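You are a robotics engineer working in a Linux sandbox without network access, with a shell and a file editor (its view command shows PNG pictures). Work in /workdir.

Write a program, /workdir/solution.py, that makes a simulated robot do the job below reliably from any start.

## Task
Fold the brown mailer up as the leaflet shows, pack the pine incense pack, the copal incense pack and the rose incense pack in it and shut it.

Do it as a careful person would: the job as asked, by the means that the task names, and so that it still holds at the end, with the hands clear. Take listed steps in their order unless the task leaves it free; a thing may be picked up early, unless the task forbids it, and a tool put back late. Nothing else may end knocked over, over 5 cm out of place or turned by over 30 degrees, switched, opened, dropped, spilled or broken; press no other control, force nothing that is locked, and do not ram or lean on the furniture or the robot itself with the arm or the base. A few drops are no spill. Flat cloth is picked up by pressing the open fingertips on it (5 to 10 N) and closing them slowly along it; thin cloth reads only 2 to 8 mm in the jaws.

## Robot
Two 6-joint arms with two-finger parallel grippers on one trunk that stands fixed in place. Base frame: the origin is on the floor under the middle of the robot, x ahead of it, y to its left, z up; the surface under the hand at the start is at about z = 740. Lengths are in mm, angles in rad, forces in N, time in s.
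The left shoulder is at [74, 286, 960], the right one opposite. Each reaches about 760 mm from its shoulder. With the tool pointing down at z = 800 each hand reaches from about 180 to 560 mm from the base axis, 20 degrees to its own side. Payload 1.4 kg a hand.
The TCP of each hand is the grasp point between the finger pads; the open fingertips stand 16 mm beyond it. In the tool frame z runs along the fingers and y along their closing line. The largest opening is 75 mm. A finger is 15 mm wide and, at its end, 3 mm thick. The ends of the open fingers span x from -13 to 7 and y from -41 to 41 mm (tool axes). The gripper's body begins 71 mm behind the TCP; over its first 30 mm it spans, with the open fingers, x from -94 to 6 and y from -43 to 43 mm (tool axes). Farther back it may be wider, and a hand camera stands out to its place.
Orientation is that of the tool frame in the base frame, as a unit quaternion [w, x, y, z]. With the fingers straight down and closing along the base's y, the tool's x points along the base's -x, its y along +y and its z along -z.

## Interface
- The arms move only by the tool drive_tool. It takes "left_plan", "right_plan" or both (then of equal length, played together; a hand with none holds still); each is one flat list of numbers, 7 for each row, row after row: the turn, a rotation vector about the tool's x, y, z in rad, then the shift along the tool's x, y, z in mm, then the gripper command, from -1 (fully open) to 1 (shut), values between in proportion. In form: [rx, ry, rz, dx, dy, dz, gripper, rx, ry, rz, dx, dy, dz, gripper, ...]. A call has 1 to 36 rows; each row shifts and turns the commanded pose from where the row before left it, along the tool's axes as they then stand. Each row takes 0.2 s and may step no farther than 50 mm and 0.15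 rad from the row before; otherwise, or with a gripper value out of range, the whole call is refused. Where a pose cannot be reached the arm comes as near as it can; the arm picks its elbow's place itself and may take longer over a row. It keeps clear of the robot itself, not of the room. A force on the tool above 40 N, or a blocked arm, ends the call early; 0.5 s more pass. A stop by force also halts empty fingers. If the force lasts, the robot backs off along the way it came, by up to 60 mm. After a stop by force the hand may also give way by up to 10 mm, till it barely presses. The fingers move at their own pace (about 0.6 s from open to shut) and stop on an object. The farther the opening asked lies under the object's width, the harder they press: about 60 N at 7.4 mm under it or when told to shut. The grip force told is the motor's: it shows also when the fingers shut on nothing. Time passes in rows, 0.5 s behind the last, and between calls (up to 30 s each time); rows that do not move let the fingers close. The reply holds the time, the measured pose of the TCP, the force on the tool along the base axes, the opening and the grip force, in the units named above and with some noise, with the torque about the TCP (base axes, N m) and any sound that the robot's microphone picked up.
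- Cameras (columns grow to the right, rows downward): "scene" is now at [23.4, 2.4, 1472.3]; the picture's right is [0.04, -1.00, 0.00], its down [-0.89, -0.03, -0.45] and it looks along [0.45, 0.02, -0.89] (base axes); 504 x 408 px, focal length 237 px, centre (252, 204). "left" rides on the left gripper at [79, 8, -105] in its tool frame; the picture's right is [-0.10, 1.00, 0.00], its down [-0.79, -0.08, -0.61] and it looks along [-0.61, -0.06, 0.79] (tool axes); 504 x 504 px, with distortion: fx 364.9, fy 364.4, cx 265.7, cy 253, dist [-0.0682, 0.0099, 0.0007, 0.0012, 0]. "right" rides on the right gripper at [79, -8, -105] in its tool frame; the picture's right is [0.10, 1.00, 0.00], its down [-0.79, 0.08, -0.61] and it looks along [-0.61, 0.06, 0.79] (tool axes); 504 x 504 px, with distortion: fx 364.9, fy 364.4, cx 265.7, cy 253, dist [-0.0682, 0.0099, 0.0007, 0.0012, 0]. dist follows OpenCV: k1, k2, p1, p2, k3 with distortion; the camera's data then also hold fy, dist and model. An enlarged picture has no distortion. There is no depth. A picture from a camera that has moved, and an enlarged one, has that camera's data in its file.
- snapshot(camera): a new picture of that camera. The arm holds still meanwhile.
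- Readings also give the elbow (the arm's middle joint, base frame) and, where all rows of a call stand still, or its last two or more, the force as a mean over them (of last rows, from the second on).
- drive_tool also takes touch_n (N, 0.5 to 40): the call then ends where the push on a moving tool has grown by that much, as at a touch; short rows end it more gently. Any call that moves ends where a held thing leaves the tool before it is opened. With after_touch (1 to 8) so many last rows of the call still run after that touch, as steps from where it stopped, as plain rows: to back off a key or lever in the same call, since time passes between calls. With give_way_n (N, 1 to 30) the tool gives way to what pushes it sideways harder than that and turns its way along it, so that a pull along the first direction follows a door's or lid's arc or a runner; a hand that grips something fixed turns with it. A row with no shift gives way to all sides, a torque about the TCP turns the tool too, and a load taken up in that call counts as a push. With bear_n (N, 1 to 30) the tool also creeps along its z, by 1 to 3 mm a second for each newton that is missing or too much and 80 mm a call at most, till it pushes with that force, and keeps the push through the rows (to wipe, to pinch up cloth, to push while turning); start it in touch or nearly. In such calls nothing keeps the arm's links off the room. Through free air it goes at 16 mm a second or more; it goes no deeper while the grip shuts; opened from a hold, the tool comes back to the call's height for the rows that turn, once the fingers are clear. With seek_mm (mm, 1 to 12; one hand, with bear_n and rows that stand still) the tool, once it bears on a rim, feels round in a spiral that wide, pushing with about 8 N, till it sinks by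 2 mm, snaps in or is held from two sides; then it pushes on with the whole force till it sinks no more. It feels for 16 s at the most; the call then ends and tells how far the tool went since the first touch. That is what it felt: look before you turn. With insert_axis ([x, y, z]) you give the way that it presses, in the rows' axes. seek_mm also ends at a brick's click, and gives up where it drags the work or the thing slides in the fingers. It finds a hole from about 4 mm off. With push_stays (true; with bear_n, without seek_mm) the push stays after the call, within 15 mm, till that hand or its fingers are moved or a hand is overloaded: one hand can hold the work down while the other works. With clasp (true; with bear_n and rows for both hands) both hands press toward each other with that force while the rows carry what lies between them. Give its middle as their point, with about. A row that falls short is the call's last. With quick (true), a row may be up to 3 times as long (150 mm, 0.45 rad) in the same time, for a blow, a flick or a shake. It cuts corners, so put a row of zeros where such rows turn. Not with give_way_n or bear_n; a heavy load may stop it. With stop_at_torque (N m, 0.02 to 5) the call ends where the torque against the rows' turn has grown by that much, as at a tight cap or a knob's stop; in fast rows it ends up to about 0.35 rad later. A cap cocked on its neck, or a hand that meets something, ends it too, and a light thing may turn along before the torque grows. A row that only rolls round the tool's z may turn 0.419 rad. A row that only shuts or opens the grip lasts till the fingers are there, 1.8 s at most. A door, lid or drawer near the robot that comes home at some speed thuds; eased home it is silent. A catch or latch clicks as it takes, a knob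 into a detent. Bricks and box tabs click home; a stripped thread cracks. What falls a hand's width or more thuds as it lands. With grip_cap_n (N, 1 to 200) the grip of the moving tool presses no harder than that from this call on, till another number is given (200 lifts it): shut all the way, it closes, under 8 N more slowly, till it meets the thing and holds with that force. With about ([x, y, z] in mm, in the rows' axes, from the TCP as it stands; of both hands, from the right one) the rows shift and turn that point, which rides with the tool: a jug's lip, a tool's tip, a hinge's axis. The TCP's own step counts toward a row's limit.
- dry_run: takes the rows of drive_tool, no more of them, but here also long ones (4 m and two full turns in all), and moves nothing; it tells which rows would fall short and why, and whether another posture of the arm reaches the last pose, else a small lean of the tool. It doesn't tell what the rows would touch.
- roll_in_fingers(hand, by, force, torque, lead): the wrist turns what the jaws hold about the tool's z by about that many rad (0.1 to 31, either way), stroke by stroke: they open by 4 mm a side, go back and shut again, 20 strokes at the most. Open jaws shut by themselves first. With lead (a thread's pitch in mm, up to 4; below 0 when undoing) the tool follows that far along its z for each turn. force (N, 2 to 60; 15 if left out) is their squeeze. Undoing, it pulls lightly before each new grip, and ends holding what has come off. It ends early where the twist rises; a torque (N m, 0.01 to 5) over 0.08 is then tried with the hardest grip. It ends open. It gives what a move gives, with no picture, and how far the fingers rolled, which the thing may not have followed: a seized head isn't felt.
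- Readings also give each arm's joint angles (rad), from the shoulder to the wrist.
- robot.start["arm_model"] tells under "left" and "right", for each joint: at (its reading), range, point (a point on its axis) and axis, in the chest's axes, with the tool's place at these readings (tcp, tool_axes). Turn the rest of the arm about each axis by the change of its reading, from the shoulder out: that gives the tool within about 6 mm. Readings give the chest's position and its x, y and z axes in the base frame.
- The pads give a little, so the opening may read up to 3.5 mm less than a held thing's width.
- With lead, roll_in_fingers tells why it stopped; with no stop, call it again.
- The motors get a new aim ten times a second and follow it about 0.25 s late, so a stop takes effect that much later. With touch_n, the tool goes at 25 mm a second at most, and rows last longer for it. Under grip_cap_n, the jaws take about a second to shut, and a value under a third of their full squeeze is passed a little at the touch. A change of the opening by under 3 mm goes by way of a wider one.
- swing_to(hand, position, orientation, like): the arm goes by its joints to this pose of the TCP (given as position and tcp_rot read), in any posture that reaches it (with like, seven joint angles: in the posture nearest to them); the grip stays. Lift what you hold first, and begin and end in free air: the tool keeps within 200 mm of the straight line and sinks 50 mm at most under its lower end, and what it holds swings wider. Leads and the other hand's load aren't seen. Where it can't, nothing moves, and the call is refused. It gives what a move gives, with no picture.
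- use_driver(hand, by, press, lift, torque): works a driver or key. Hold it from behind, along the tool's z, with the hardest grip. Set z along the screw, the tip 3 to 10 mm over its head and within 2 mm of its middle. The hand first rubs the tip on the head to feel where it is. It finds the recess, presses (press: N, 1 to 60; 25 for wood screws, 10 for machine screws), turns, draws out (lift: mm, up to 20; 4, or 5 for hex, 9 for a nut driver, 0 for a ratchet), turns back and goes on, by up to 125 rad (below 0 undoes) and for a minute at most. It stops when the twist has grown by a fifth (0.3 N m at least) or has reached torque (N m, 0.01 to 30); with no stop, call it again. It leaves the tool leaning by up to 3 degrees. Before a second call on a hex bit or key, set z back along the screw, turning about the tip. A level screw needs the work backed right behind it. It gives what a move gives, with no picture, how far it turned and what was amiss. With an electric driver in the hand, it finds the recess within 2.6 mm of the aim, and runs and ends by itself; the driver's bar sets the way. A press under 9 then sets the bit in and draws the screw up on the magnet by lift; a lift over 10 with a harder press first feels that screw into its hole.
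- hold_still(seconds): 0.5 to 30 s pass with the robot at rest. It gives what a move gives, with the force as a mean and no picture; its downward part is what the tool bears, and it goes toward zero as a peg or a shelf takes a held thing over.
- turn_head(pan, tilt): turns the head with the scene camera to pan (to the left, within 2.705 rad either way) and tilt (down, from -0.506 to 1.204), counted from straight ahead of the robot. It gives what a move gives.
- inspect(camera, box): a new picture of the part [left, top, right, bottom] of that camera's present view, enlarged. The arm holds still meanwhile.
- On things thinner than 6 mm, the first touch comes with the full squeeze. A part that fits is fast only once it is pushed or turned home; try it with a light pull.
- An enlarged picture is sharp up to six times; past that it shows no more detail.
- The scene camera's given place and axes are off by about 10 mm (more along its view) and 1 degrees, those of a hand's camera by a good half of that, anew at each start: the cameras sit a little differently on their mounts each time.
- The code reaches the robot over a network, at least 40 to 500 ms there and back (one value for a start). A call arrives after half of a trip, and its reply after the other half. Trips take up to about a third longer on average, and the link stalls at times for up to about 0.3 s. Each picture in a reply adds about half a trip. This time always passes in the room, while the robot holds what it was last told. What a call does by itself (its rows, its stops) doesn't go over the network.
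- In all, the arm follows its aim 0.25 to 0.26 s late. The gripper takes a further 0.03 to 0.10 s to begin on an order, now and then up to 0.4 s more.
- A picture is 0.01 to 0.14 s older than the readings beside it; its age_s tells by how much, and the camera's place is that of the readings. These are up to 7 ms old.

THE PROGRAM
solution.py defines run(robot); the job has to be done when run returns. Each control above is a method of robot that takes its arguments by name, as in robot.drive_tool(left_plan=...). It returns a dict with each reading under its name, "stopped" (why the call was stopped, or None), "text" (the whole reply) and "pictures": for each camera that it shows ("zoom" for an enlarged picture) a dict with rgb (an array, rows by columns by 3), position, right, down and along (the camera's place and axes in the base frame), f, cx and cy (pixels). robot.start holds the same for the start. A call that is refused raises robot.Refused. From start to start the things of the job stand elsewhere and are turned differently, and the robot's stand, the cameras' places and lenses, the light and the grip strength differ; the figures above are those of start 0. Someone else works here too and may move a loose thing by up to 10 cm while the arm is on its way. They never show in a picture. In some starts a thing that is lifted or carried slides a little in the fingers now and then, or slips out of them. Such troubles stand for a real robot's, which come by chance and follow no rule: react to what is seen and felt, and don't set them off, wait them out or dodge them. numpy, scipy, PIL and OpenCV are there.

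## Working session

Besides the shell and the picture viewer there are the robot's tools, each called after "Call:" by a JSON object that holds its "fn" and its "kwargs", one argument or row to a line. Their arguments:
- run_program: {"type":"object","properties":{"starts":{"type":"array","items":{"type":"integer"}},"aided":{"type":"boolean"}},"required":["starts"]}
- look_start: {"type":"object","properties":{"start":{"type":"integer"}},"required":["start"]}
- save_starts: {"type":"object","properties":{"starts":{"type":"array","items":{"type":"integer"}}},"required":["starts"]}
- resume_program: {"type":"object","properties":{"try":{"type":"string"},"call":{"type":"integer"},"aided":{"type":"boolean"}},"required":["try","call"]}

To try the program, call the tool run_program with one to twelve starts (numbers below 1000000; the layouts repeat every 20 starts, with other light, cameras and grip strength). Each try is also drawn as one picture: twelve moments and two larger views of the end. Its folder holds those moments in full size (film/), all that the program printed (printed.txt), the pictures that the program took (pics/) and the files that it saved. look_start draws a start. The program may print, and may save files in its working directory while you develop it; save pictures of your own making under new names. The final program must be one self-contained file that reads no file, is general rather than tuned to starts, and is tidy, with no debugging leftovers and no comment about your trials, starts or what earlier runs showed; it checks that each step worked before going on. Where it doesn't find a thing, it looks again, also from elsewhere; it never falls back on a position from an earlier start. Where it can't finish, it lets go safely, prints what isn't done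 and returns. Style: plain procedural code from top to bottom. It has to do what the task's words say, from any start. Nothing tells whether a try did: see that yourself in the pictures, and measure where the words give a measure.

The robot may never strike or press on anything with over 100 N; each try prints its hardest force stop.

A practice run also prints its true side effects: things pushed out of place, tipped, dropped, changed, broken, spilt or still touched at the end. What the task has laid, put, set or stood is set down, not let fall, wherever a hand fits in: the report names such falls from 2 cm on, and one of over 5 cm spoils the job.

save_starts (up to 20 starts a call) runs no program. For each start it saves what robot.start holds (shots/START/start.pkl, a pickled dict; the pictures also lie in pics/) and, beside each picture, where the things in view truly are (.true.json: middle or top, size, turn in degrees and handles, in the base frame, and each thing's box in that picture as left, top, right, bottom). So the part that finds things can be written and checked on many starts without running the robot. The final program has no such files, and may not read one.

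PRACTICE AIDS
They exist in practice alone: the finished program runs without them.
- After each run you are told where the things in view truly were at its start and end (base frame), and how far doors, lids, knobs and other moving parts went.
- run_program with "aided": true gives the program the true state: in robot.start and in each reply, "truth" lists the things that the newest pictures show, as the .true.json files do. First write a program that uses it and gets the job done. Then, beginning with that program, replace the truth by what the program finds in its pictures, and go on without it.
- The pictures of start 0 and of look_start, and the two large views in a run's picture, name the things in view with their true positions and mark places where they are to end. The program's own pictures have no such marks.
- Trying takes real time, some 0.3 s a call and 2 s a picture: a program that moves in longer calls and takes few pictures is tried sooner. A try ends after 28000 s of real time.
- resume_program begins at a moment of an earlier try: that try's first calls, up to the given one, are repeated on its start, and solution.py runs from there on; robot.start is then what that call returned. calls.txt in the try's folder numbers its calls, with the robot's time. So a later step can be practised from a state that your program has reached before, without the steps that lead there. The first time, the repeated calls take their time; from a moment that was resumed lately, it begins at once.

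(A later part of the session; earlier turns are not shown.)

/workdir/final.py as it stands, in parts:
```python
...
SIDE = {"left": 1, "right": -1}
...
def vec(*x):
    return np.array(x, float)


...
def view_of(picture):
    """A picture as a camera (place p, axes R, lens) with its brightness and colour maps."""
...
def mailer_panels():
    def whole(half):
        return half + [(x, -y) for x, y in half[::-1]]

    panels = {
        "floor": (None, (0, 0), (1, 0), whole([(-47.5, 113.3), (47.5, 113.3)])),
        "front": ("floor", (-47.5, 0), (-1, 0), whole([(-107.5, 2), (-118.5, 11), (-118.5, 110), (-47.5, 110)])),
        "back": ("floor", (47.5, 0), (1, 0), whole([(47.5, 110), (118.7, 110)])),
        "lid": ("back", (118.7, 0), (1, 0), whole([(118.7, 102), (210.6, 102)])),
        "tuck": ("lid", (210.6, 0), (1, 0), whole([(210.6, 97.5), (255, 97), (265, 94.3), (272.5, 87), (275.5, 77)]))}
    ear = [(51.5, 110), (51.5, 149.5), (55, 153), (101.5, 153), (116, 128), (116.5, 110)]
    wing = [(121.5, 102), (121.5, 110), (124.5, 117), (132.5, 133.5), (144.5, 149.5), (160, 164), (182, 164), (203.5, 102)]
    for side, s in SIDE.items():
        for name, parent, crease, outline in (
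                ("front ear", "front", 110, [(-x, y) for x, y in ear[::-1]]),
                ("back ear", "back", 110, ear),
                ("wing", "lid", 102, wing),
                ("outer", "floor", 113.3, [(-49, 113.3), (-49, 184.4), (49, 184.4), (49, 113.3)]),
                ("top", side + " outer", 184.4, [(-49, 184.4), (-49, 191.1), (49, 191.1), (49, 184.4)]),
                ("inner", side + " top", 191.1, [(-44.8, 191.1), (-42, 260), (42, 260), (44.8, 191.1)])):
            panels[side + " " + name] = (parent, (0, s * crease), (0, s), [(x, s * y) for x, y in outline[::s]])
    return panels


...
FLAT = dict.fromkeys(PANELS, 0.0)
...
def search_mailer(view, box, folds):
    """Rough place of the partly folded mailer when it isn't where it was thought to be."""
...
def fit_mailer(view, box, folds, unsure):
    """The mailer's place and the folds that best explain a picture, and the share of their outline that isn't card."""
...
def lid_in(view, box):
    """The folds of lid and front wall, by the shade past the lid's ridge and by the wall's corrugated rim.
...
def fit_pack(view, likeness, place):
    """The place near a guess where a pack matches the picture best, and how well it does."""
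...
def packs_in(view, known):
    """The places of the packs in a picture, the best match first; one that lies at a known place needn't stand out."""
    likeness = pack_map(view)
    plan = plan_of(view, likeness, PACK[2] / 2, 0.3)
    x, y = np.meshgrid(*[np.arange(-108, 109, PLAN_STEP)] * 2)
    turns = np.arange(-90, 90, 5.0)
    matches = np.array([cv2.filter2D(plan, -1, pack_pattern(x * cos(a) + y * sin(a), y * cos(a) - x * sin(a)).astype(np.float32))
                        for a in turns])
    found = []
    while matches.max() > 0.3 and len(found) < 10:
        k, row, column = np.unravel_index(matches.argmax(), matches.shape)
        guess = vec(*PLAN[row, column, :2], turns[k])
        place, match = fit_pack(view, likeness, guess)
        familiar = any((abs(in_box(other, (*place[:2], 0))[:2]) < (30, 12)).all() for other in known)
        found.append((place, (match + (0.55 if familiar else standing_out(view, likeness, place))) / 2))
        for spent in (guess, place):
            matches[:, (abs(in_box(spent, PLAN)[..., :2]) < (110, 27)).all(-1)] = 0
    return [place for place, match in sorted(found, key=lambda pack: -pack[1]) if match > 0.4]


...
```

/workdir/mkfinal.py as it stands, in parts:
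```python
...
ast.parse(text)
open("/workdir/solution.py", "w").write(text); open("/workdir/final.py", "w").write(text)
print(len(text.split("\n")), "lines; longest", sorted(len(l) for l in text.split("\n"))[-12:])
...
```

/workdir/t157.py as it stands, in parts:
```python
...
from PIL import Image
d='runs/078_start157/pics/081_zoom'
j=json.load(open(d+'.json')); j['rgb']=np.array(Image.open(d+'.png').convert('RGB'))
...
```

View /tmp/b.png

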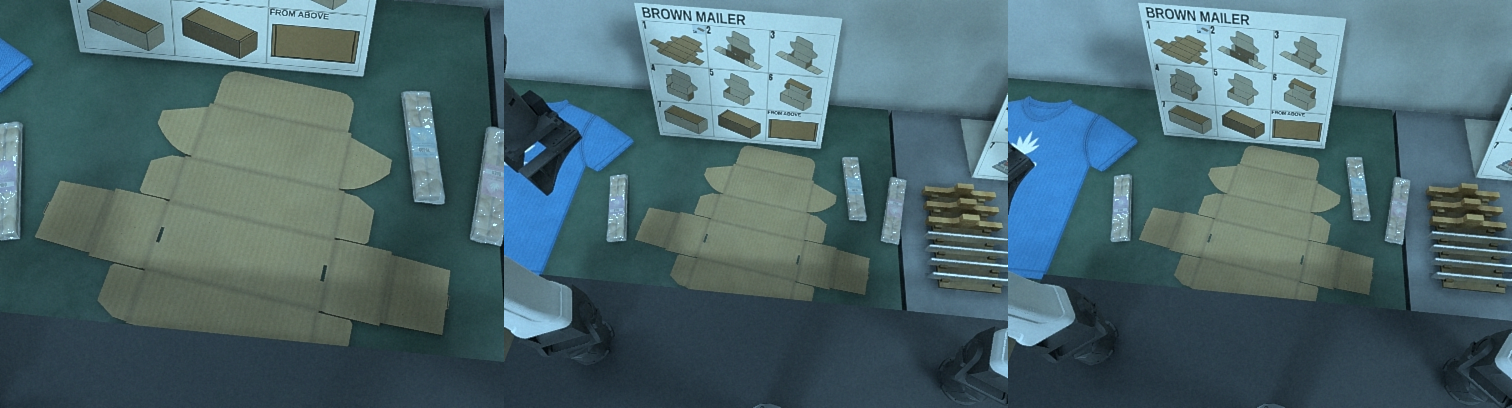

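View /tmp/a.png

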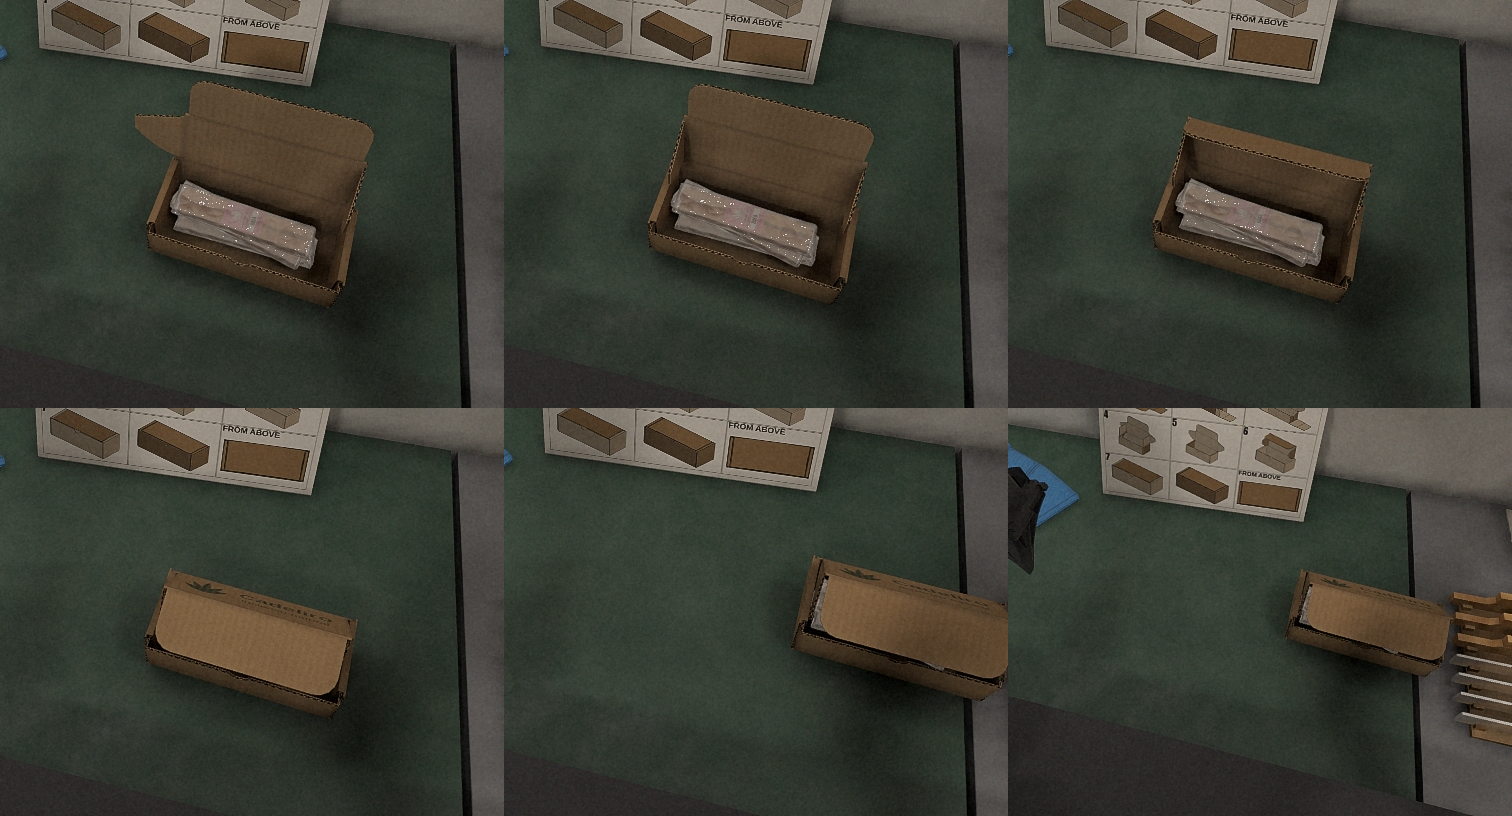

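```bash
cd /workdir && cat > /tmp/t.py <<'E'
import json, glob, sys, numpy as np
from PIL import Image
src = open('/workdir/final.py').read().replace("    return [place for place, match in sorted(found", "    print([('%s %.2f %.2f' % (p.round(), m, fit_pack(view, likeness, p)[1])) for p, m in found])\n    return [place for place, match in sorted(found")
exec(src)
def load(run, n):
    d = json.load(open(f'/workdir/runs/{run}/pics/{n}.json')); d['rgb'] = np.array(Image.open(f'/workdir/runs/{run}/pics/{n}.png').convert('RGB'))
    v = view_of(d); v['hidden'] = np.zeros(v['light'].shape, bool); return v
for n in ("079_zoom", "081_zoom"): packs_in(load("084_start281", n), [])
base = dict(FLAT); base.update({f"{s} {n}": 90. for s in SIDE for n in ("outer","top","inner","front ear","back ear","wing")}); base.update(front=83., back=90., lid=88., tuck=90.)
v = load("084_start286", "543_zoom"); box = search_mailer(v, vec(384,0,-4), base); b, f, m = fit_mailer(v, box, base, ("lid","tuck")); print(b, f["lid"], f["tuck"], m, lid_in(v, b))
E
python3 /tmp/t.py; python3 - <<'E'
import glob,re,numpy as np
third,fourth=[],[]
for f in glob.glob('/workdir/runs/07[5-9]_start*/debug.txt')+glob.glob('/workdir/runs/08*_start*/debug.txt'):
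    for l in open(f):
        if l.startswith("   packs"):
            s=sorted(map(float,re.findall(r"\] (-?[\d.]+)",l)),reverse=True)+[0,0]; third.append(s[2]); fourth.append(s[3]); break
print(sorted(third)[:8], sorted(fourth)[-14:], len(third))
E
```

```text
['[541.  39.  81.] 0.11 0.43', '[337. 208. -11.] 0.11 0.35', '[287. 170.  83.] -0.33 0.33', '[489. -33.  31.] 0.02 0.32', '[518. 140. -50.] -0.03 0.30']
['[540.  39.  81.] 0.07 0.37']
[415.71009914  -1.58387961  -4.56858144] 71.92126323852817 85.50196499077323 0.0028744643043796384 {'front': np.float64(78.0), 'lid': np.float64(94.0)}
[0.37, 0.64, 0.64, 0.65, 0.67, 0.69, 0.69, 0.69] [0.4, 0.4, 0.4, 0.4, 0.41, 0.41, 0.41, 0.41, 0.41, 0.43, 0.43, 0.46, 0.48, 0.5] 73
```

```bash
cd /workdir; cat src/g_packsee.py; cat /tmp/t.py
```

```text
# ---------------------------------------------------------------- finding the packs
# A pack's place is (x, y, turn of its length).

PACK = vec(172, 36, 16)
PLAN_STEP = 4.0
PLAN = np.stack(np.broadcast_arrays(np.arange(100, 760, PLAN_STEP), np.arange(-660, 660, PLAN_STEP)[:, None], TABLE), -1)


def ramp(value, low, high):
    return np.clip((value - low) / (high - low), 0, 1)


def off_green(view):
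    """The logarithms of a picture's red, green and blue, less those of the green table."""
    soft = np.log(cv2.GaussianBlur(view["rgb"].astype(np.float32), (0, 0), 1.0) + 4)
    green = soft[..., 1] - (soft[..., 0] + soft[..., 2]) / 2
    green[(soft[..., 1] < 3.6) | (soft[..., 2] > soft[..., 1])] = 0
    return np.moveaxis(soft - np.median(soft[green > np.percentile(green, 94)], 0), -1, 0)


def pack_map(view):
    """How much each pixel looks like a pack: lighter and a little warmer than the green table."""
    r, g, b = off_green(view)
    return ramp(g, 0.1, 0.3) * ramp(r - g, 0.04, 0.14) * ramp(r - b, 0.46, 0.36) * (0.3 + 0.7 * ramp(r - b, 0.08, 0.18))


def pack_pattern(along, across):
    """Weights for points about a pack's middle: its body counts for it, a band round it against it."""
    body = ramp(abs(along), 88, 84) * ramp(abs(across), 20, 16)
    band = ramp(abs(along), 104, 100) * ramp(abs(across), 30, 26) - body
    return body / body.sum() - band / band.sum()


def pack_points(view, place):
    """The pixels of a pack and of a band round it, and how far along and across the pack they lie.

    Its outline is made by the top edges on the sides away from the camera, and by the bottom edges on the others."""
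    along, across = np.meshgrid(np.arange(-104, 105, 2.0), np.arange(-30, 31, 2.0))
    eye = in_box(place, view["p"])
    away = np.where(abs(along) - abs(across) > (PACK[0] - PACK[1]) / 2, along * (along - eye[0]), across * (across - eye[1])) > 0
    return project(view, in_room(place, np.stack([along, across, PACK[2] * away], -1))), along, across


def fit_pack(view, likeness, place):
    """The place near a guess where a pack matches the picture best, and how well it does."""
    pattern = pack_pattern(*pack_points(view, place)[1:])

    def match(place):
        return (sample(likeness, pack_points(view, place)[0], 0.3) * pattern).sum()

    for scale in (7, 3, 1.5, 0.7, 0.3):
        for step in (np.r_[rz(place[2])[:2, 0], 0], np.r_[rz(place[2])[:2, 1], 0] * min(3 / scale, 1), vec(0, 0, 0.7) * min(3 / scale, 1)):
            place = max((place + step * scale * move for move in (0, -1, 1, -2, 2)), key=match)
    return place, match(place)


def by_far_end(view, place):
    """A pack's place, corrected along its length by the end that lies away from a camera close by."""
    end = -np.sign(in_box(place, view["p"])[0])
    along, across = np.meshgrid(np.arange(50, 122.0), np.arange(-12, 13, 2.0))
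    pale = sample(view["rgb"][..., 2].astype(np.float32),
                  project(view, in_room(place, np.stack([end * along, across, 0 * along + PACK[2]], -1))), 0)
    drops = np.median(pale[:, :-4] - pale[:, 4:], 0)
    if drops.max() < 0.18 * np.median(pale[:, :10]):
        return place
    return vec(*in_room(place, (end * (53 + drops.argmax() - PACK[0] / 2), 0, 0))[:2], place[2])


def standing_out(view, likeness, place):
    """How well something that matches a pack is set off on all four sides, as parts of other things are not."""
    pixels, along, across = pack_points(view, place)
    body = pack_pattern(along, across) > 0
    seen, pale = sample(likeness, pixels, 0.3), sample(view["rgb"].min(-1).astype(np.float32), pixels, 0)
    sides = [~body & side for side in (along > 88, along < -88, across > 20, across < -20)]
    beyond = sample(likeness, project(view, in_room(place, [[[(end * x, y, 8) for y in (-6, 0, 6)] for x in range(88, 136, 4)]
                                                            for end in (-1, 1)])), 0)
    if beyond.max(2).min(1).max() > 0.42:
        return -1.0
    on_pale_ground = max(pale[side].mean() for side in sides) > 0.84 * pale[body].mean()
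    return seen[body].mean() - max(seen[side].mean() for side in sides) - 0.3 * on_pale_ground


def plan_of(view, image, height, outside):
    return sample(image.astype(np.float32), project(view, PLAN + (0, 0, height)), outside)


def packs_in(view, known):
    """The places of the packs in a picture, the best match first; one that lies at a known place needn't stand out."""
    likeness = pack_map(view)
    plan = plan_of(view, likeness, PACK[2] / 2, 0.3)
    x, y = np.meshgrid(*[np.arange(-108, 109, PLAN_STEP)] * 2)
    turns = np.arange(-90, 90, 5.0)
    matches = np.array([cv2.filter2D(plan, -1, pack_pattern(x * cos(a) + y * sin(a), y * cos(a) - x * sin(a)).astype(np.float32))
                        for a in turns])
    found = []
    while matches.max() > 0.3 and len(found) < 10:
        k, row, column = np.unravel_index(matches.argmax(), matches.shape)
        guess = vec(*PLAN[row, column, :2], turns[k])
        place, match = fit_pack(view, likeness, guess)
        familiar = any((abs(in_box(other, (*place[:2], 0))[:2]) < (30, 12)).all() for other in known)
        found.append((place, (match + (0.55 if familiar else standing_out(view, likeness, place))) / 2))
        for spent in (guess, place):
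            matches[:, (abs(in_box(spent, PLAN)[..., :2]) < (110, 27)).all(-1)] = 0
    DEBUG("   packs", *["%s %.2f" % pack for pack in found if pack[1] > 0.25])
    return [place for place, match in sorted(found, key=lambda pack: -pack[1]) if match > 0.4]


def next_pack(view, packs):
    """Pine, then copal, then rose: of their paper bands copal's is the bluest and rose's the reddest."""
    red, _, blue = off_green(view)

    def redness(place):
        pixels, along, across = pack_points(view, place)
        return np.percentile(sample(red - blue, pixels, 1)[(abs(along) < 72) & (abs(across) < 9)], 12)

    return sorted(packs, key=redness)[len(packs) == 3]
import json, glob, sys, numpy as np
from PIL import Image
src = open('/workdir/final.py').read().replace("    return [place for place, match in sorted(found", "    print([('%s %.2f %.2f' % (p.round(), m, fit_pack(view, likeness, p)[1])) for p, m in found])\n    return [place for place, match in sorted(found")
exec(src)
def load(run, n):
    d = json.load(open(f'/workdir/runs/{run}/pics/{n}.json')); d['rgb'] = np.array(Image.open(f'/workdir/runs/{run}/pics/{n}.png').convert('RGB'))
    v = view_of(d); v['hidden'] = np.zeros(v['light'].shape, bool); return v
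for n in ("079_zoom", "081_zoom"): packs_in(load("084_start281", n), [])
base = dict(FLAT); base.update({f"{s} {n}": 90. for s in SIDE for n in ("outer","top","inner","front ear","back ear","wing")}); base.update(front=83., back=90., lid=88., tuck=90.)
v = load("084_start286", "543_zoom"); box = search_mailer(v, vec(384,0,-4), base); b, f, m = fit_mailer(v, box, base, ("lid","tuck")); print(b, f["lid"], f["tuck"], m, lid_in(v, b))
```

```bash
cd /workdir; cat src/i_shut.py; cat src/j_job.py
```

```text
# ---------------------------------------------------------------- shutting the lid

def press_side(rig, side):
    """Shut fingertips press a side wall's top home again after the ears have lifted it."""
    def goal_at(press):
        return box_goal(rig, mirrored(side, (-8, 108.5, 74)), ry(-14) @ leaning(side, 3, 90, 90), 0.0, vec(0, 0, -press))

    travel(rig, **{side: lifted(goal_at(0), 90)})
    settle(rig, side)
    drive(rig, 70, pause=1, **{side: [goal_at(0), goal_at(26)]})
    DEBUG("   top", tip_in_box(rig, side), str(live(rig)).replace("t=", "top="))
    drive(rig, 200, **{side: [goal_at(0), moved(rig, side, goal_at(0), (-10, 10, 30)), moved(rig, side, goal_at(0), (-30, 120, 40))]})


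def front_hold(rig, hand, middle, gap):
    """Jaws astride the upper half of the front wall; the hand leans away from the wings and the tuck flap."""
    return box_goal(rig, mirrored(hand, (middle, 45, 40)), ry(-8) @ leaning(hand, 26, 90, 90), gap)


def with_front_held(rig, hand, fold, *args):
    """One hand holds the tray by its front wall while the other folds a flap."""
    over = front_hold(rig, hand, -54, 40.0)
    travel(rig, **{hand: above(over, 105)})
    settle(rig, hand)
    drive(rig, 130, **{hand: [over]})
    if not 1 < grip(rig, hand, 0.0) < 9:
        raise Stopped("the front wall isn't in the jaws")
    rig["hold"] = hand, front_hold(rig, hand, -53, 0.0), 10
    drive(rig, 100, **{hand: [holding(rig, NO_FORCE)]})
    fold(rig, *args)
    free = front_hold(rig, hand, -54, 22.0)
    drive(rig, 110, **{hand: [rig.pop("hold")[1], free, above(free, 88), moved(rig, hand, above(free, 110), (-30, 20, 0))]})


def pushed_forward(rig, angle):
    """The folds as a push on a flap that has turned by this angle takes the play out of the back wall."""
    share = np.clip(angle / 60, 0, 1)
    return dict(rig["folds"], back=rig["folds"]["back"] + share * (88 - rig["folds"]["back"]), lid=rig["folds"]["lid"] + 3 * share)


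def fold_wing(rig, side):
    """One fingertip sweeps the wing round and the jaws pinch it towards the lid, so far that it stays square.

    Then they follow it back, the other fingertip behind the lid, since a wing that snaps back comes to rest too far out."""
    rest = rig["folds"][side + " wing"]

    def goal_at(angle, slack=75.0, clear=0.0, push=0.0):
        out = 2.5 + clear + 1.5 * (cos(angle) > 0)
        ahead = CARD / 2 + 45 * sin(angle) - out * cos(angle)
        gap = np.clip(ahead + slack, 0, 75)
        spot = 170, 102 + 45 * cos(angle) + out * sin(angle), ahead - gap / 2
        tip = on_panel(pushed_forward(rig, 60 if push else angle - rest), "lid", mirrored(side, spot))
        return box_goal(rig, tip, leaning(side, 72, 90, 90), gap, vec(-push, 0, 0))

    start = moved(rig, side, goal_at(min(rest, 80), 80), (20, 0, 0))
    travel(rig, **{side: moved(rig, side, start, (0, 50, 0))})
    settle(rig, side)
    drive(rig, 110, **{side: [start]})
    drive(rig, 90, **{side: [goal_at(angle, 80, -3) for angle in np.arange(rest, 116, 19)] + [goal_at(130, 12)]}); PEEK(rig, 0)
    drive_held(rig, 50, side, [goal_at(146, 2, push=1), goal_at(165, 0, push=2)])
    grip(rig, side, 0.0, 25)
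    DEBUG("   wing", in_box(rig["box"], rig["goal"][side][0]) - tip_in_box(rig, side), rig["read"][side + "_opening"], live(rig))
    drive_held(rig, 60, side, [goal_at(angle, 0, push=push) for angle, push in ((155, 2), (135, 2), (115, 1.5), (100, 0.5))], cap=200)
    DEBUG("   wing back", in_box(rig["box"], rig["goal"][side][0]) - tip_in_box(rig, side), rig["read"][side + "_opening"], live(rig))
    drive(rig, 40, **{side: [goal_at(78, 6, push=0.1)]})
    drive(rig, 200, **{side: [moved(rig, side, rig["goal"][side], (0, 55, 0))]}); PEEK(rig, 0)
    rig["folds"][side + " wing"] = 88.0


def fold_tuck(rig, target=110):
    """Take the tuck flap by its side edge and turn it forwards, drawing the lid back meanwhile so that its crease doesn't give.

    Afterwards the lid takes the back wall upright again."""
    folds = rig["folds"]
    rest, after = folds["tuck"], max(folds["tuck"], set_after(target - 4))

    def goal_at(angle, back, lid=0.0, pull=0.0, gap=0.0, out=0):
        R, t = placing(dict(folds, back=back, lid=lid, tuck=angle), "tuck")
        axes = R @ rz(83 - out / 4) @ frame((-1, 0, 0), (0, 1, 0))
        return box_goal(rig, R @ (240, 72 + out, CARD / 2) + t, axes, gap, vec(pull, 0, 0))

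    found = rest, folds["back"], folds["lid"]
    travel(rig, left=goal_at(*found, gap=56.0, out=90))
    drive(rig, 160, left=[goal_at(*found, gap=56.0, out=50)])
    settle(rig, "left")
    drive(rig, 110, left=[goal_at(*found, gap=56.0)])
    if not 1 < grip(rig, "left", 0.0) < 9:
        raise Stopped("the tuck flap isn't in the jaws")
    for angles in np.array_split(np.linspace(rest, target, 9), 3):
        drive_held(rig, 80, "left", [goal_at(angle, 80, 0, 2.5 * angle / target) for angle in angles], pause=1)
        DEBUG("   tuck", in_box(rig["box"], rig["goal"]["left"][0]) - tip_in_box(rig, "left"), rig["read"]["left_opening"], live(rig))
    if rig["read"]["left_opening"] < 1:
        raise Stopped("the tuck flap has slipped from the jaws")
    drive_held(rig, 120, "left", [goal_at(80, 80, 0, 1), goal_at(after, 82)])
    drive_held(rig, 60, "left", [goal_at(after, 91, 6, -2)], pause=1)
    DEBUG("   upright", in_box(rig["box"], rig["goal"]["left"][0]) - tip_in_box(rig, "left"), rig["read"]["left_opening"], live(rig))
    drive_held(rig, 60, "left", [goal_at(after, 91, 2)])
    grip(rig, "left", 30.0)
    drive(rig, 160, left=[goal_at(after, 91, 2, gap=30.0, out=60)]); PEEK(rig, 0)
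    folds.update(tuck=after, back=90.0, lid=0.0)


def cradle_goal(rig, hand, lid, tuck, on_tuck, pitch, gap, backwards=0.0, press=0.0):
    """Jaws astride the ridge between lid and tuck flap, the near fingertip on the flap."""
    back = np.interp(lid, (0, 17), (np.clip(rig["folds"]["back"], 78, 90), 90))
    front = on_panel(dict(rig["folds"], back=back, lid=lid, tuck=tuck), "tuck", (210.6 + on_tuck, 0, 0))
    return box_goal(rig, front + ry(-pitch)[:, 0] * gap / 2, ry(-pitch) @ leaning(hand, 0, 90, 90), gap, vec(backwards, 0, -press))


def lid_goal(rig, hand, lid, pitch, press, gap):
    """Open jaws whose far fingertip bears on the lid."""
    touch = on_panel(dict(rig["folds"], back=90.0, lid=lid), "lid", (178, 0, 0))
    return box_goal(rig, touch - ry(-pitch)[:, 0] * gap / 2, ry(-pitch) @ leaning(hand, 0, 90, 90), gap,
                    vec(-0.7 * cos(lid), 0, -1) * press)


# The way down: the folds of lid and tuck flap, the near fingertip's distance from their crease, the hand's lean,
# its opening and its push (backwards, downwards).
CRADLE = ((8, 66, 52, 18, 66, 0, 0), (14, 82, 53, 14, 66, 0, 1), (17, 98, 53, 14, 66, 0, 2.5), (20, 111, 52, 14.5, 49, 0.6, 4.5),
          (25, 116, 52, 18, 49, 0.8, 5), (31, 116, 52, 22, 49, 1, 5.2), (37, 116, 51, 26, 49, 1, 5.4), (43, 116, 50.5, 30, 49, 1.2, 5.6),
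          (49, 116, 47, 33, 45, 1.2, 5.8), (55, 115, 44, 35, 45, 1, 5.8), (61, 113, 41, 35, 45, 0.5, 5.8))


def lower_lid(rig):
    """One hand's jaws bend the tuck flap in and bring the lid down, so that the flap goes in behind the front wall.

    What the soft arm lacks after a step is added to the next. If a wing stands out a little, the other hand guides it.
    Tells whether the hand got to the end of its way."""
    wings = {side: rig["folds"][side + " wing"] for side in SIDE}
    guide = "right" if wings["right"] < min(wings["left"], 88) else "left"
    hand = OTHER[guide]

    def beside(out):
        return box_goal(rig, mirrored(guide, (14, out if wings[guide] < 88 else 190, 93)), leaning(guide, 68, 100, 90), 0.0)

    start = cradle_goal(rig, hand, 0, 42, 50, 22, 66.0)
    travel(rig, **{hand: lifted(start, 240), guide: beside(150)})
    drive(rig, 120, **{hand: [start], guide: [beside(125)]})
    settle(rig, hand, guide)
    settled, extra = rig["trim"][hand], np.zeros(3)
    for step in CRADLE:
        rig["trim"][hand] = settled + extra
        out = np.interp(step[0], (8, 14, 17, 20, 27, 36, 60), (116, 106, 102, 102, 104, 125, 190))
        drive(rig, 60, **{hand: [cradle_goal(rig, hand, *step)], guide: [beside(out)]})
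        DEBUG("   cradle", step[:2], tip_in_box(rig, hand) - in_box(rig["box"], rig["goal"][hand][0]), rig["read"][hand + "_opening"], live(rig))
        if rig["read"][hand + "_opening"] > step[4] + 5.5:
            # The lid has slipped back and the flap's edge is caught in the jaws.
            rig["trim"][hand], caught = settled, (*tip_pose(rig, hand), 75.0, NO_FORCE)
            drive(rig, 100, **{hand: [caught, above(caught, 235)], guide: [beside(190)]})
            return False
        if step[0] >= 20:
            extra = np.clip(extra + rig["goal"][hand][0] - tip_pose(rig, hand)[0], (-12, -4, -12), (12, 4, 12))
    for step in ((64, 20, 6, 45.0), (68, 4, 6, 61.0), (74, -4, 6, 75.0), (84, -6, 9, 75.0), (90, -6, 16, 75.0)):
        extra = extra * (0.5, 0.5, 1)
        rig["trim"][hand] = settled + extra
        drive(rig, 60, **{hand: [lid_goal(rig, hand, *step)]})
        DEBUG("   lid", step[0], tip_in_box(rig, hand) - in_box(rig["box"], rig["goal"][hand][0]), live(rig))
    drive(rig, 100, **{hand: [lifted(rig["goal"][hand], 130)]}); PEEK(rig, 0)
    return True


def press_front(rig):
    """The tuck flap has pushed the front wall out: one hand holds the lid down, the other pushes the wall upright again."""
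    leans = [leaning("right", 40, towards, 80) for towards in (160, 145, 130, 120)]
    R = next((R for R in leans if reachable("right", box_goal(rig, (-76, -4, 56), R))), leans[-1])

    def pusher(u, force=0):
        return box_goal(rig, (u, -4, 56), R, 0.0, vec(force, 0, -0.3 * force))

    hold_down(rig, "left", (8, 2), leaning("left", 25, 80, 90), 22, level=77)
    travel(rig, right=lifted(pusher(-80), 100))
    drive(rig, 140, right=[pusher(-76)])
    settle(rig, "right")
    drive_held(rig, 50, "right", [pusher(-58, 2), pusher(-51, 11)], pause=2)
    DEBUG("   front", tip_in_box(rig, "right"), tip_in_box(rig, "left"), live(rig))
    drive_held(rig, 30, "right", [pusher(-58)])
    drive(rig, 160, right=[pusher(-80), lifted(pusher(-85), 110)])
    let_go(rig, 130); PEEK(rig, 0)


# ---------------------------------------------------------------- the job

def back_off(rig):
    """After a move that was cut short: open the hands a little, draw them back and up, the holding one last."""
    holder = rig.pop("hold", ("right",))[0]
    for hand in (OTHER[holder], holder):
        tip, R = tip_pose(rig, hand)
        gap = min(rig["read"][hand + "_opening"] + 18, 75.0)
        if tip[2] < TABLE + 150 or abs(in_box(rig["box"], tip)[1]) < 200:
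            back = tip - 60 * R[:, 2], R, gap, NO_FORCE
            try:
                drive(rig, 100, 1, 200, **{hand: [(tip, R, gap, NO_FORCE), back, lifted(back, max(back[0][2] - TABLE, 110))]})
            except Stopped:
                pass
        restart_from_here(rig, hand, gap)


def attempt(rig, step, *args):
    """Do a step; if a move is cut short, back off. Gives what the step gives, or None."""
    try:
        return step(rig, *args)
    except Stopped as stop:
        print("%s was cut short: %s" % (step.__name__, stop))
        DEBUG("STOPPED", step.__name__, stop); ALARM(rig)
        back_off(rig)


def review(rig, *unsure):
    stand_aside(rig)
    locate(rig, *unsure)
    CHECK(rig)


def repeat(rig, what, done, unsure, step, *args):
    """Do a step and look at the mailer, until the step's purpose is seen to be met."""
    for _ in range(7):
        if done():
            return
        STAGE(rig, what)
        attempt(rig, step, *args)
        review(rig, *unsure)
    if not done():
        raise Failed(what + " didn't succeed")


def near(rig, place, within):
    return (abs(rig["box"] - place) < within).all()


def make_room(rig):
    """Lay the packs out of the blank's way; gives the y at which it is to be folded."""
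    y, slack = None, 0
    for _ in range(9):
        view, packs = find_packs(rig, 3)
        if len(packs) < 3:
            raise Failed("not all three packs are seen")
        locate(rig)
        if y is not None and not any((oblong(place, *PACK[:2]) & working_room(rig["box"], y, slack + 4)[1]).any() for place in packs):
            return y
        plan = plan_room(rig, view, packs, slack)
        if plan is None:
            y, slack = None, slack + 12
            continue
        y, moves = plan
        DEBUG("   plan", y, slack, [spot for _, _, spot in moves])
        if not all(attempt(rig, move_pack, *move) for move in moves):
            y = None
        elif not moves:
            return y
    raise Failed("the packs could not be laid aside")


def raise_back(rig, place):
    if rig["folds"]["back"] < 12 and not near(rig, place, (22, 35, 9)):
        slide(rig, place)
    elif rig["folds"]["back"] >= 12 or rig["folds"]["front"] > 12 or lift_front(rig):
        stand_aside(rig, "left")
        lift_back(rig)


def raise_front(rig):
    if rig["folds"]["front"] > 7 or lift_front(rig):
        stand_aside(rig)
        hold_down(rig, "left", (4, 6), leaning("left", 19, 25, 88), 23)
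        if rig["folds"]["front"] < 35:
            push_front(rig, "right", 90)
        push_front(rig, "right", 113)
        let_go(rig)


def straighten(rig, place):
    take_front(rig, "right", -35)
    carry(rig, rig["box"] * (1, 1, 0), place)
    leave_front(rig)


def fold_side(rig, side):
    """The other hand holds the floor down while this one turns the ears in and rolls the side wall over them."""
    ears = [side + " back ear", side + " front ear"]
    hold_down(rig, *{"left": ("right", (15, -20), leaning("right", 29, 98, 108)),
                     "right": ("left", (0, 25), leaning("left", 28, 95, 95))}[side])
    for _ in range(3):
        for ear in ears:
            if rig["folds"][ear] < 42:
                push_ear(rig, side, ear.split()[1], 105)
        stand_aside(rig, side)
        locate(rig, *ears, "front"); CHECK(rig)
        if min(rig["folds"][ear] for ear in ears) >= 42:
            locked = roll_side(rig, side)
            let_go(rig)
            return locked
    let_go(rig)


def fold_walls(rig):
    y = make_room(rig)
    folds, aslant, straight = rig["folds"], vec(ASLANT[0], y, ASLANT[1]), vec(STRAIGHT, y, 0)
    repeat(rig, "sliding the blank into reach", lambda: near(rig, aslant, (12, 20, 5)), (), slide, aslant)
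    repeat(rig, "raising the back wall", lambda: folds["back"] > 48, ("front", "back"), raise_back, aslant)
    repeat(rig, "raising the front wall", lambda: folds["front"] > 48, ("front", "back"), raise_front)
    repeat(rig, "turning the blank straight", lambda: near(rig, straight, (9, 20, 5)), ("front", "back"), straighten, straight)
    for side in ("right", "left"):
        repeat(rig, "raising the %s side" % side, lambda: folds[side + " inner"] > 10, (), lift_strip, side)
    for side in SIDE:
        STAGE(rig, "folding the %s side" % side)
        if not attempt(rig, fold_side, side):
            raise Failed("the %s side wall didn't lock" % side)
        review(rig, "front", "back")


def square_walls(rig):
    if rig["box"][2] < 40 or rig["folds"]["back"] < 62:
        square_front(rig)
        carry(rig, vec(350, 0, 50))
        prop_lid(rig)
        leave_front(rig)
    take_front(rig, "right")
    carry(rig, TURNED)
    square_back(rig)
    leave_front(rig)


def turn_back(rig, place):
    """The left hand takes the tray by its front wall, from over the lid if need be, and turns the wall towards the robot."""
    if rig["box"][2] > 30:
        travel(rig, left=over_lid(rig, 150, 28.0))
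        drive(rig, 220, left=[over_lid(rig, -25, 28.0)])
    take_front(rig, "left")
    carry(rig, place)
    leave_front(rig)


def keep_in_reach(rig, within=(20, 25, 9), place=PACKING):
    repeat(rig, "putting the tray in place", lambda: near(rig, place, within), (), turn_back, place)


def square_tray(rig):
    repeat(rig, "squaring the walls", lambda: rig["folds"]["back"] > 82, (), square_walls)
    keep_in_reach(rig, (14, 20, 7))


def pack_all(rig):
    packed, stand = 0, PACKING
    for _ in range(13):
        STAGE(rig, "pack %d" % packed)
        view, packs = find_packs(rig, 3 - packed)
        locate(rig); CHECK(rig)
        if not near(rig, stand, (30, 40, 12)):
            keep_in_reach(rig, place=stand)
            continue
        if len(packs) < 3 - packed:
            packed = max(packed, packs_in_tray(rig))
        if len(packs) < 3 - packed:
            raise Failed("a pack isn't seen")
        if packed < 3:
            place = next_pack(view, packs)
            hand = hand_for(rig, place)
            lean = lean_for(hand, place)
            if lean is None:
                raise Failed("a pack lies out of reach")
            aside = [PACKING - (0, way * np.sign(place[1] - rig["box"][1]), 0) for way in (0, 30, 55, 80)]
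            aside = [box for box in aside if clears_tray(box, hand, place, lean) and not near(rig, box, (20, 14, 9))]
            if aside and not clears_tray(rig["box"], hand, place, lean):
                stand = aside[0]
                keep_in_reach(rig, (20, 14, 9), stand)
            elif attempt(rig, pick_pack, hand, place, lean) and attempt(rig, put_pack, hand, place, lean, packed):
                packed += 1
        if packed == 3:
            return
    raise Failed("a pack could not be put in")


def bend_flaps(rig):
    folds = rig["folds"]
    review(rig)
    keep_in_reach(rig)
    STAGE(rig, "tops")
    for side in ("right", "left"):
        attempt(rig, press_side, side)
    review(rig)
    for side in ("right", "left"):
        repeat(rig, "folding the %s wing" % side, lambda: folds[side + " wing"] > 83, (side + " wing",),
               with_front_held, OTHER[side], fold_wing, side)
    for _ in range(4):
        STAGE(rig, "folding the tuck flap")
        attempt(rig, with_front_held, "right", fold_tuck)
        # A flat flap looks like a folded one on a leaning lid, so a fold that the jaws have felt to its end is trusted.
        review(rig, "back" if folds["tuck"] > 35 else "tuck")
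        if folds["tuck"] > 35:
            return
    raise Failed("the tuck flap could not be folded")


def lid_is_down(rig):
    """Look whether the lid lies on the tray."""
    box, folds = rig["box"], rig["folds"]
    try:
        folds.update(back=90.0, lid=88.0, tuck=90.0)
        review(rig, "lid", "tuck")
        if 55 < folds["lid"] < 98 and near(rig, box, (28, 28, 10)):
            folds.update(lid=88.0, tuck=90.0)
            return True
    except Failed:
        pass
    rig["box"] = box
    return False


def shut_lid(rig):
    for _ in range(4):
        STAGE(rig, "lowering the lid")
        if attempt(rig, lower_lid) is not False and lid_is_down(rig):
            break
        rig["folds"].update(back=90.0, lid=10.0, tuck=70.0)
        review(rig, "lid", "tuck")
        if rig["folds"]["lid"] > 55:
            break
        if rig["folds"]["lid"] > 24 or not near(rig, PACKING, (90, 90, 20)):
            raise Failed("the tuck flap didn't go in behind the front wall")
        locate(rig, "left wing", "right wing")
    else:
        raise Failed("the lid didn't come down")
    for presses, upright in enumerate((90, 82, 80, 77)):
        seen = lid_in(rig["view"], rig["box"])
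        STAGE(rig, "front %s" % seen)
        if seen is None or seen["lid"] < 70:
            raise Failed("the tuck flap didn't go in behind the front wall")
        if seen["lid"] > 87 and seen["front"] > upright:
            return
        if presses < 3:
            attempt(rig, press_front)
            for side in SIDE:
                attempt(rig, press_side, side)
            review(rig)
    raise Failed("the lid doesn't stay shut")


JOB = (("measuring the blank", survey), ("folding the walls", fold_walls), ("squaring the tray", square_tray),
       ("packing the incense", pack_all), ("folding the wings and the tuck flap", bend_flaps), ("shutting the lid", shut_lid))


def run(robot):
    rig = new_rig(robot)
    for k, (_, stage) in enumerate(JOB):
        try:
            stage(rig)
        except (Failed, robot.Refused) as trouble:
            DEBUG("FAILED", trouble, WHERE(trouble))
            print("Stopped:", trouble)
            print("Not done:", ", ".join(what for what, _ in JOB[k:]))
            back_off(rig)
            return
    print("The mailer is folded, packed and shut.")
```

```bash
cd /workdir; cat > /tmp/t2.py <<'E'
import json, glob, sys, numpy as np
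from PIL import Image
exec(open('/tmp/t.py').read().split("for n in")[0])
def stats(v):
    soft = np.log(cv2.GaussianBlur(v["rgb"].astype(np.float32), (0, 0), 1.0) + 4)
    green = soft[..., 1] - (soft[..., 0] + soft[..., 2]) / 2
    g0 = green.copy(); g0[(soft[..., 1] < 3.6) | (soft[..., 2] > soft[..., 1])] = 0
    g1 = green.copy(); g1[(soft[..., 1] < 3.6) | (soft[..., 2] > soft[..., 1]+0.15)] = 0
    g2 = green.copy(); g2[(soft[..., 1] < 3.6)] = 0
    return [np.exp(np.median(soft[g > np.percentile(g, 94)], 0)).round() for g in (g0, g1, g2)]
for d in sorted(glob.glob('runs/08[24]_start*')):
    zs = sorted(glob.glob(d+'/pics/*_zoom.png'))
    z = [z for z in zs if int(z.split('/')[-1][:3])>70][0]
    print(d, z[-12:], stats(load(d[5:], z.split('/')[-1][:-4])))
E
python3 /tmp/t2.py; grep -n "def hold_down" -A22 src/*.py; grep -n "def lid_in" -A28 src/*.py; grep -n "def find_packs" -A32 src/*.py
```

```text
runs/082_start260 075_zoom.png [array([56., 75., 67.], dtype=float32), array([56., 75., 67.], dtype=float32), array([56., 75., 67.], dtype=float32)]
runs/082_start261 076_zoom.png [array([58., 70., 60.], dtype=float32), array([58., 70., 60.], dtype=float32), array([58., 70., 60.], dtype=float32)]
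runs/082_start262 072_zoom.png [array([65., 79., 67.], dtype=float32), array([65., 79., 67.], dtype=float32), array([65., 79., 67.], dtype=float32)]
runs/082_start263 073_zoom.png [array([69., 89., 75.], dtype=float32), array([69., 89., 75.], dtype=float32), array([69., 89., 75.], dtype=float32)]
runs/082_start264 073_zoom.png [array([77., 96., 83.], dtype=float32), array([77., 96., 83.], dtype=float32), array([77., 96., 83.], dtype=float32)]
runs/082_start265 071_zoom.png [array([65., 84., 76.], dtype=float32), array([65., 84., 76.], dtype=float32), array([65., 84., 76.], dtype=float32)]
runs/082_start266 073_zoom.png [array([67., 86., 77.], dtype=float32), array([67., 86., 77.], dtype=float32), array([67., 86., 77.], dtype=float32)]
runs/082_start267 073_zoom.png [array([70., 84., 71.], dtype=float32), array([70., 84., 71.], dtype=float32), array([70., 84., 71.], dtype=float32)]
runs/082_start268 076_zoom.png [array([65., 84., 73.], dtype=float32), array([65., 84., 73.], dtype=float32), array([65., 84., 73.], dtype=float32)]
runs/082_start269 073_zoom.png [array([56., 73., 61.], dtype=float32), array([56., 73., 61.], dtype=float32), array([56., 73., 61.], dtype=float32)]
runs/082_start270 076_zoom.png [array([61., 77., 65.], dtype=float32), array([61., 77., 65.], dtype=float32), array([61., 77., 65.], dtype=float32)]
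runs/082_start271 075_zoom.png [array([61., 79., 67.], dtype=float32), array([61., 79., 67.], dtype=float32), array([61., 79., 67.], dtype=float32)]
runs/084_start272 074_zoom.png [array([75., 90., 75.], dtype=float32), array([75., 90., 75.], dtype=float32), array([75., 90., 75.], dtype=float32)]
runs/084_start273 075_zoom.png [array([61., 82., 70.], dtype=float32), array([61., 82., 70.], dtype=float32), array([61., 82., 70.], dtype=float32)]
runs/084_start274 076_zoom.png [array([72., 93., 79.], dtype=float32), array([72., 93., 79.], dtype=float32), array([72., 93., 79.], dtype=float32)]
runs/084_start275 073_zoom.png [array([57., 74., 65.], dtype=float32), array([57., 74., 65.], dtype=float32), array([57., 74., 65.], dtype=float32)]
runs/084_start276 073_zoom.png [array([57., 72., 59.], dtype=float32), array([57., 72., 59.], dtype=float32), array([57., 72., 59.], dtype=float32)]
runs/084_start277 072_zoom.png [array([61., 77., 67.], dtype=float32), array([61., 77., 67.], dtype=float32), array([61., 77., 67.], dtype=float32)]
runs/084_start278 074_zoom.png [array([65., 81., 69.], dtype=float32), array([65., 81., 69.], dtype=float32), array([65., 81., 69.], dtype=float32)]
runs/084_start279 072_zoom.png [array([66., 80., 68.], dtype=float32), array([66., 80., 68.], dtype=float32), array([66., 80., 68.], dtype=float32)]
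runs/084_start281 076_zoom.png [array([49., 83., 82.], dtype=float32), array([47., 82., 82.], dtype=float32), array([47., 82., 82.], dtype=float32)]
runs/084_start284 072_zoom.png [array([57., 71., 59.], dtype=float32), array([57., 71., 59.], dtype=float32), array([57., 71., 59.], dtype=float32)]
runs/084_start286 076_zoom.png [array([50., 62., 50.], dtype=float32), array([50., 62., 50.], dtype=float32), array([50., 62., 50.], dtype=float32)]
runs/084_start288 075_zoom.png [array([64., 80., 68.], dtype=float32), array([64., 80., 68.], dtype=float32), array([64., 80., 68.], dtype=float32)]
src/f_fold.py:66:def hold_down(rig, hand, point, R, press=HOLD_PRESS, hover=14, level=CARD):
src/f_fold.py-67-    """Pin the mailer to the table with shut fingertips."""
src/f_fold.py-68-    goal = box_goal(rig, (*point, level + 3), R)
src/f_fold.py-69-    travel(rig, **{hand: lifted(goal, 190 if behind_lid(rig, hand) else max(min(110, rig["goal"][hand][0][2] - TABLE), level + 45))})
src/f_fold.py-70-    drive(rig, **{hand: [lifted(goal, level - CARD + hover)]})
src/f_fold.py-71-    settle(rig, hand)
src/f_fold.py-72-    rig["hold"] = hand, goal, press
src/f_fold.py-73-    drive(rig, 70, **{hand: [goal, holding(rig, NO_FORCE)]})
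src/f_fold.py-74-
src/f_fold.py-75-
src/f_fold.py-76-def holding(rig, push):
src/f_fold.py-77-    """The holding hand's goal while the other hand pushes the mailer with this force."""
src/f_fold.py-78-    _, (tip, R, gap, _), press = rig["hold"]
src/f_fold.py-79-    return tip, R, gap, vec(-0.7 * push[0], -0.7 * push[1], -press)
src/f_fold.py-80-
src/f_fold.py-81-
src/f_fold.py-82-def drive_held(rig, speed, hand, path, **options):
src/f_fold.py-83-    return drive(rig, speed, **options, **{hand: path, rig["hold"][0]: [holding(rig, goal[3]) for goal in path]})
src/f_fold.py-84-
src/f_fold.py-85-
src/f_fold.py-86-def let_go(rig, height=110):
src/f_fold.py-87-    hand, goal, _ = rig.pop("hold")
src/f_fold.py-88-    free = goal[0], goal[1], 0.0, NO_FORCE
src/e_track.py:151:def lid_in(view, box):
src/e_track.py-152-    """The folds of lid and front wall, by the shade past the lid's ridge and by the wall's corrugated rim.
src/e_track.py-153-
src/e_track.py-154-    None if the rim is hidden, as it is unless the tuck flap is behind it."""
src/e_track.py-155-    def along_edge(name, x, angles):
src/e_track.py-156-        flat = np.array([(x, v, 0) for v in (*range(-85, -15), *range(15, 85))], float)
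src/e_track.py-157-        return np.array([sample(view["light"], project(view, in_room(box, on_panel(dict(FLAT, **{"back": 90, name: a}), name, flat))), 0)
src/e_track.py-158-                         for a in angles])
src/e_track.py-159-
src/e_track.py-160-    rims = along_edge("front", -118.5, range(68, 94))
src/e_track.py-161-    rough = np.median(abs(rims[:, 2:] - rims[:, :-2]), 1)
src/e_track.py-162-    level = np.percentile(along_edge("lid", 210.6, range(48, 96)), 70, 1)
src/e_track.py-163-    if rough.max() > 6 * np.median(rough):
src/e_track.py-164-        return {"front": 67.0 + rough.argmax(), "lid": 49.0 + np.r_[level[:-3] - level[3:] > 0.14, True].argmax()}
src/h_pack.py:175:def find_packs(rig, count):
src/h_pack.py-176-    """The head's view of the table and the packs that lie outside the mailer; a second look is made with the arms elsewhere."""
src/h_pack.py-177-    for wider in (0, 60):
src/h_pack.py-178-        travel(rig, pause=1, **{hand: park_pose(hand, wider) for hand in SIDE})
src/h_pack.py-179-        view = look_down(rig, vec(400, rig["box"][1], TABLE), 600)
src/h_pack.py-180-        packs = [place for place in packs_in(view, rig["packs"])
src/h_pack.py-181-                 if (abs(in_box(rig["box"], (*place[:2], 0))[:2]) > (85, 135)).any()][:count]
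src/h_pack.py-182-        if len(packs) == count:
src/h_pack.py-183-            rig["packs"] = list(packs)
src/h_pack.py-184-            break
src/h_pack.py-185-    return view, packs
src/h_pack.py-186-
src/h_pack.py-187-
src/h_pack.py-188-def slid_in_hand(rig, hand, lean):
src/h_pack.py-189-    """How far a held pack has slid away from the camera, along its length."""
src/h_pack.py-190-    tip, R, _, _ = pack_goal(hand, vec(0, 0, 0), lean, 4, 0.0)
src/h_pack.py-191-    place, axes = true_mount(hand, rig["cal"][hand])
src/h_pack.py-192-    view = dict(look(rig, hand), p=tip + R @ (place - TIP), R=R @ axes)
src/h_pack.py-193-    DEBUG("   in hand", by_far_end(view, vec(0, 0, 0)))
src/h_pack.py-194-    return by_far_end(view, vec(0, 0, 0))[0]
src/h_pack.py-195-
src/h_pack.py-196-
src/h_pack.py-197-def in_tray(rig, hand, lean, along, height, gap=0.0, press=0):
src/h_pack.py-198-    """Jaws across the tray; the hand leans towards the front wall, so that its wrist keeps clear of the upright lid."""
src/h_pack.py-199-    R = mirrored_axes(hand, ry(-19) @ rz(-90) @ ry(-lean) @ DOWN)
src/h_pack.py-200-    return box_goal(rig, mirrored(hand, (5, along, height)), R, gap, vec(0, 0, -press))
src/h_pack.py-201-
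src/h_pack.py-202-
src/h_pack.py-203-def put_pack(rig, hand, place, lean, layer):
src/h_pack.py-204-    """Take a held pack round the lid's wing and lay it on those in the tray; if the way is barred, back where it was."""
src/h_pack.py-205-    level = np.clip(lean, -8, 16)
src/h_pack.py-206-    low, high = CARD + PACK[2] * layer + (15, 11, 11)[layer], 108 + 80 * sin(abs(lean - level))
src/h_pack.py-207-    u, v, _ = in_box(rig["box"], rig["goal"][hand][0])
```

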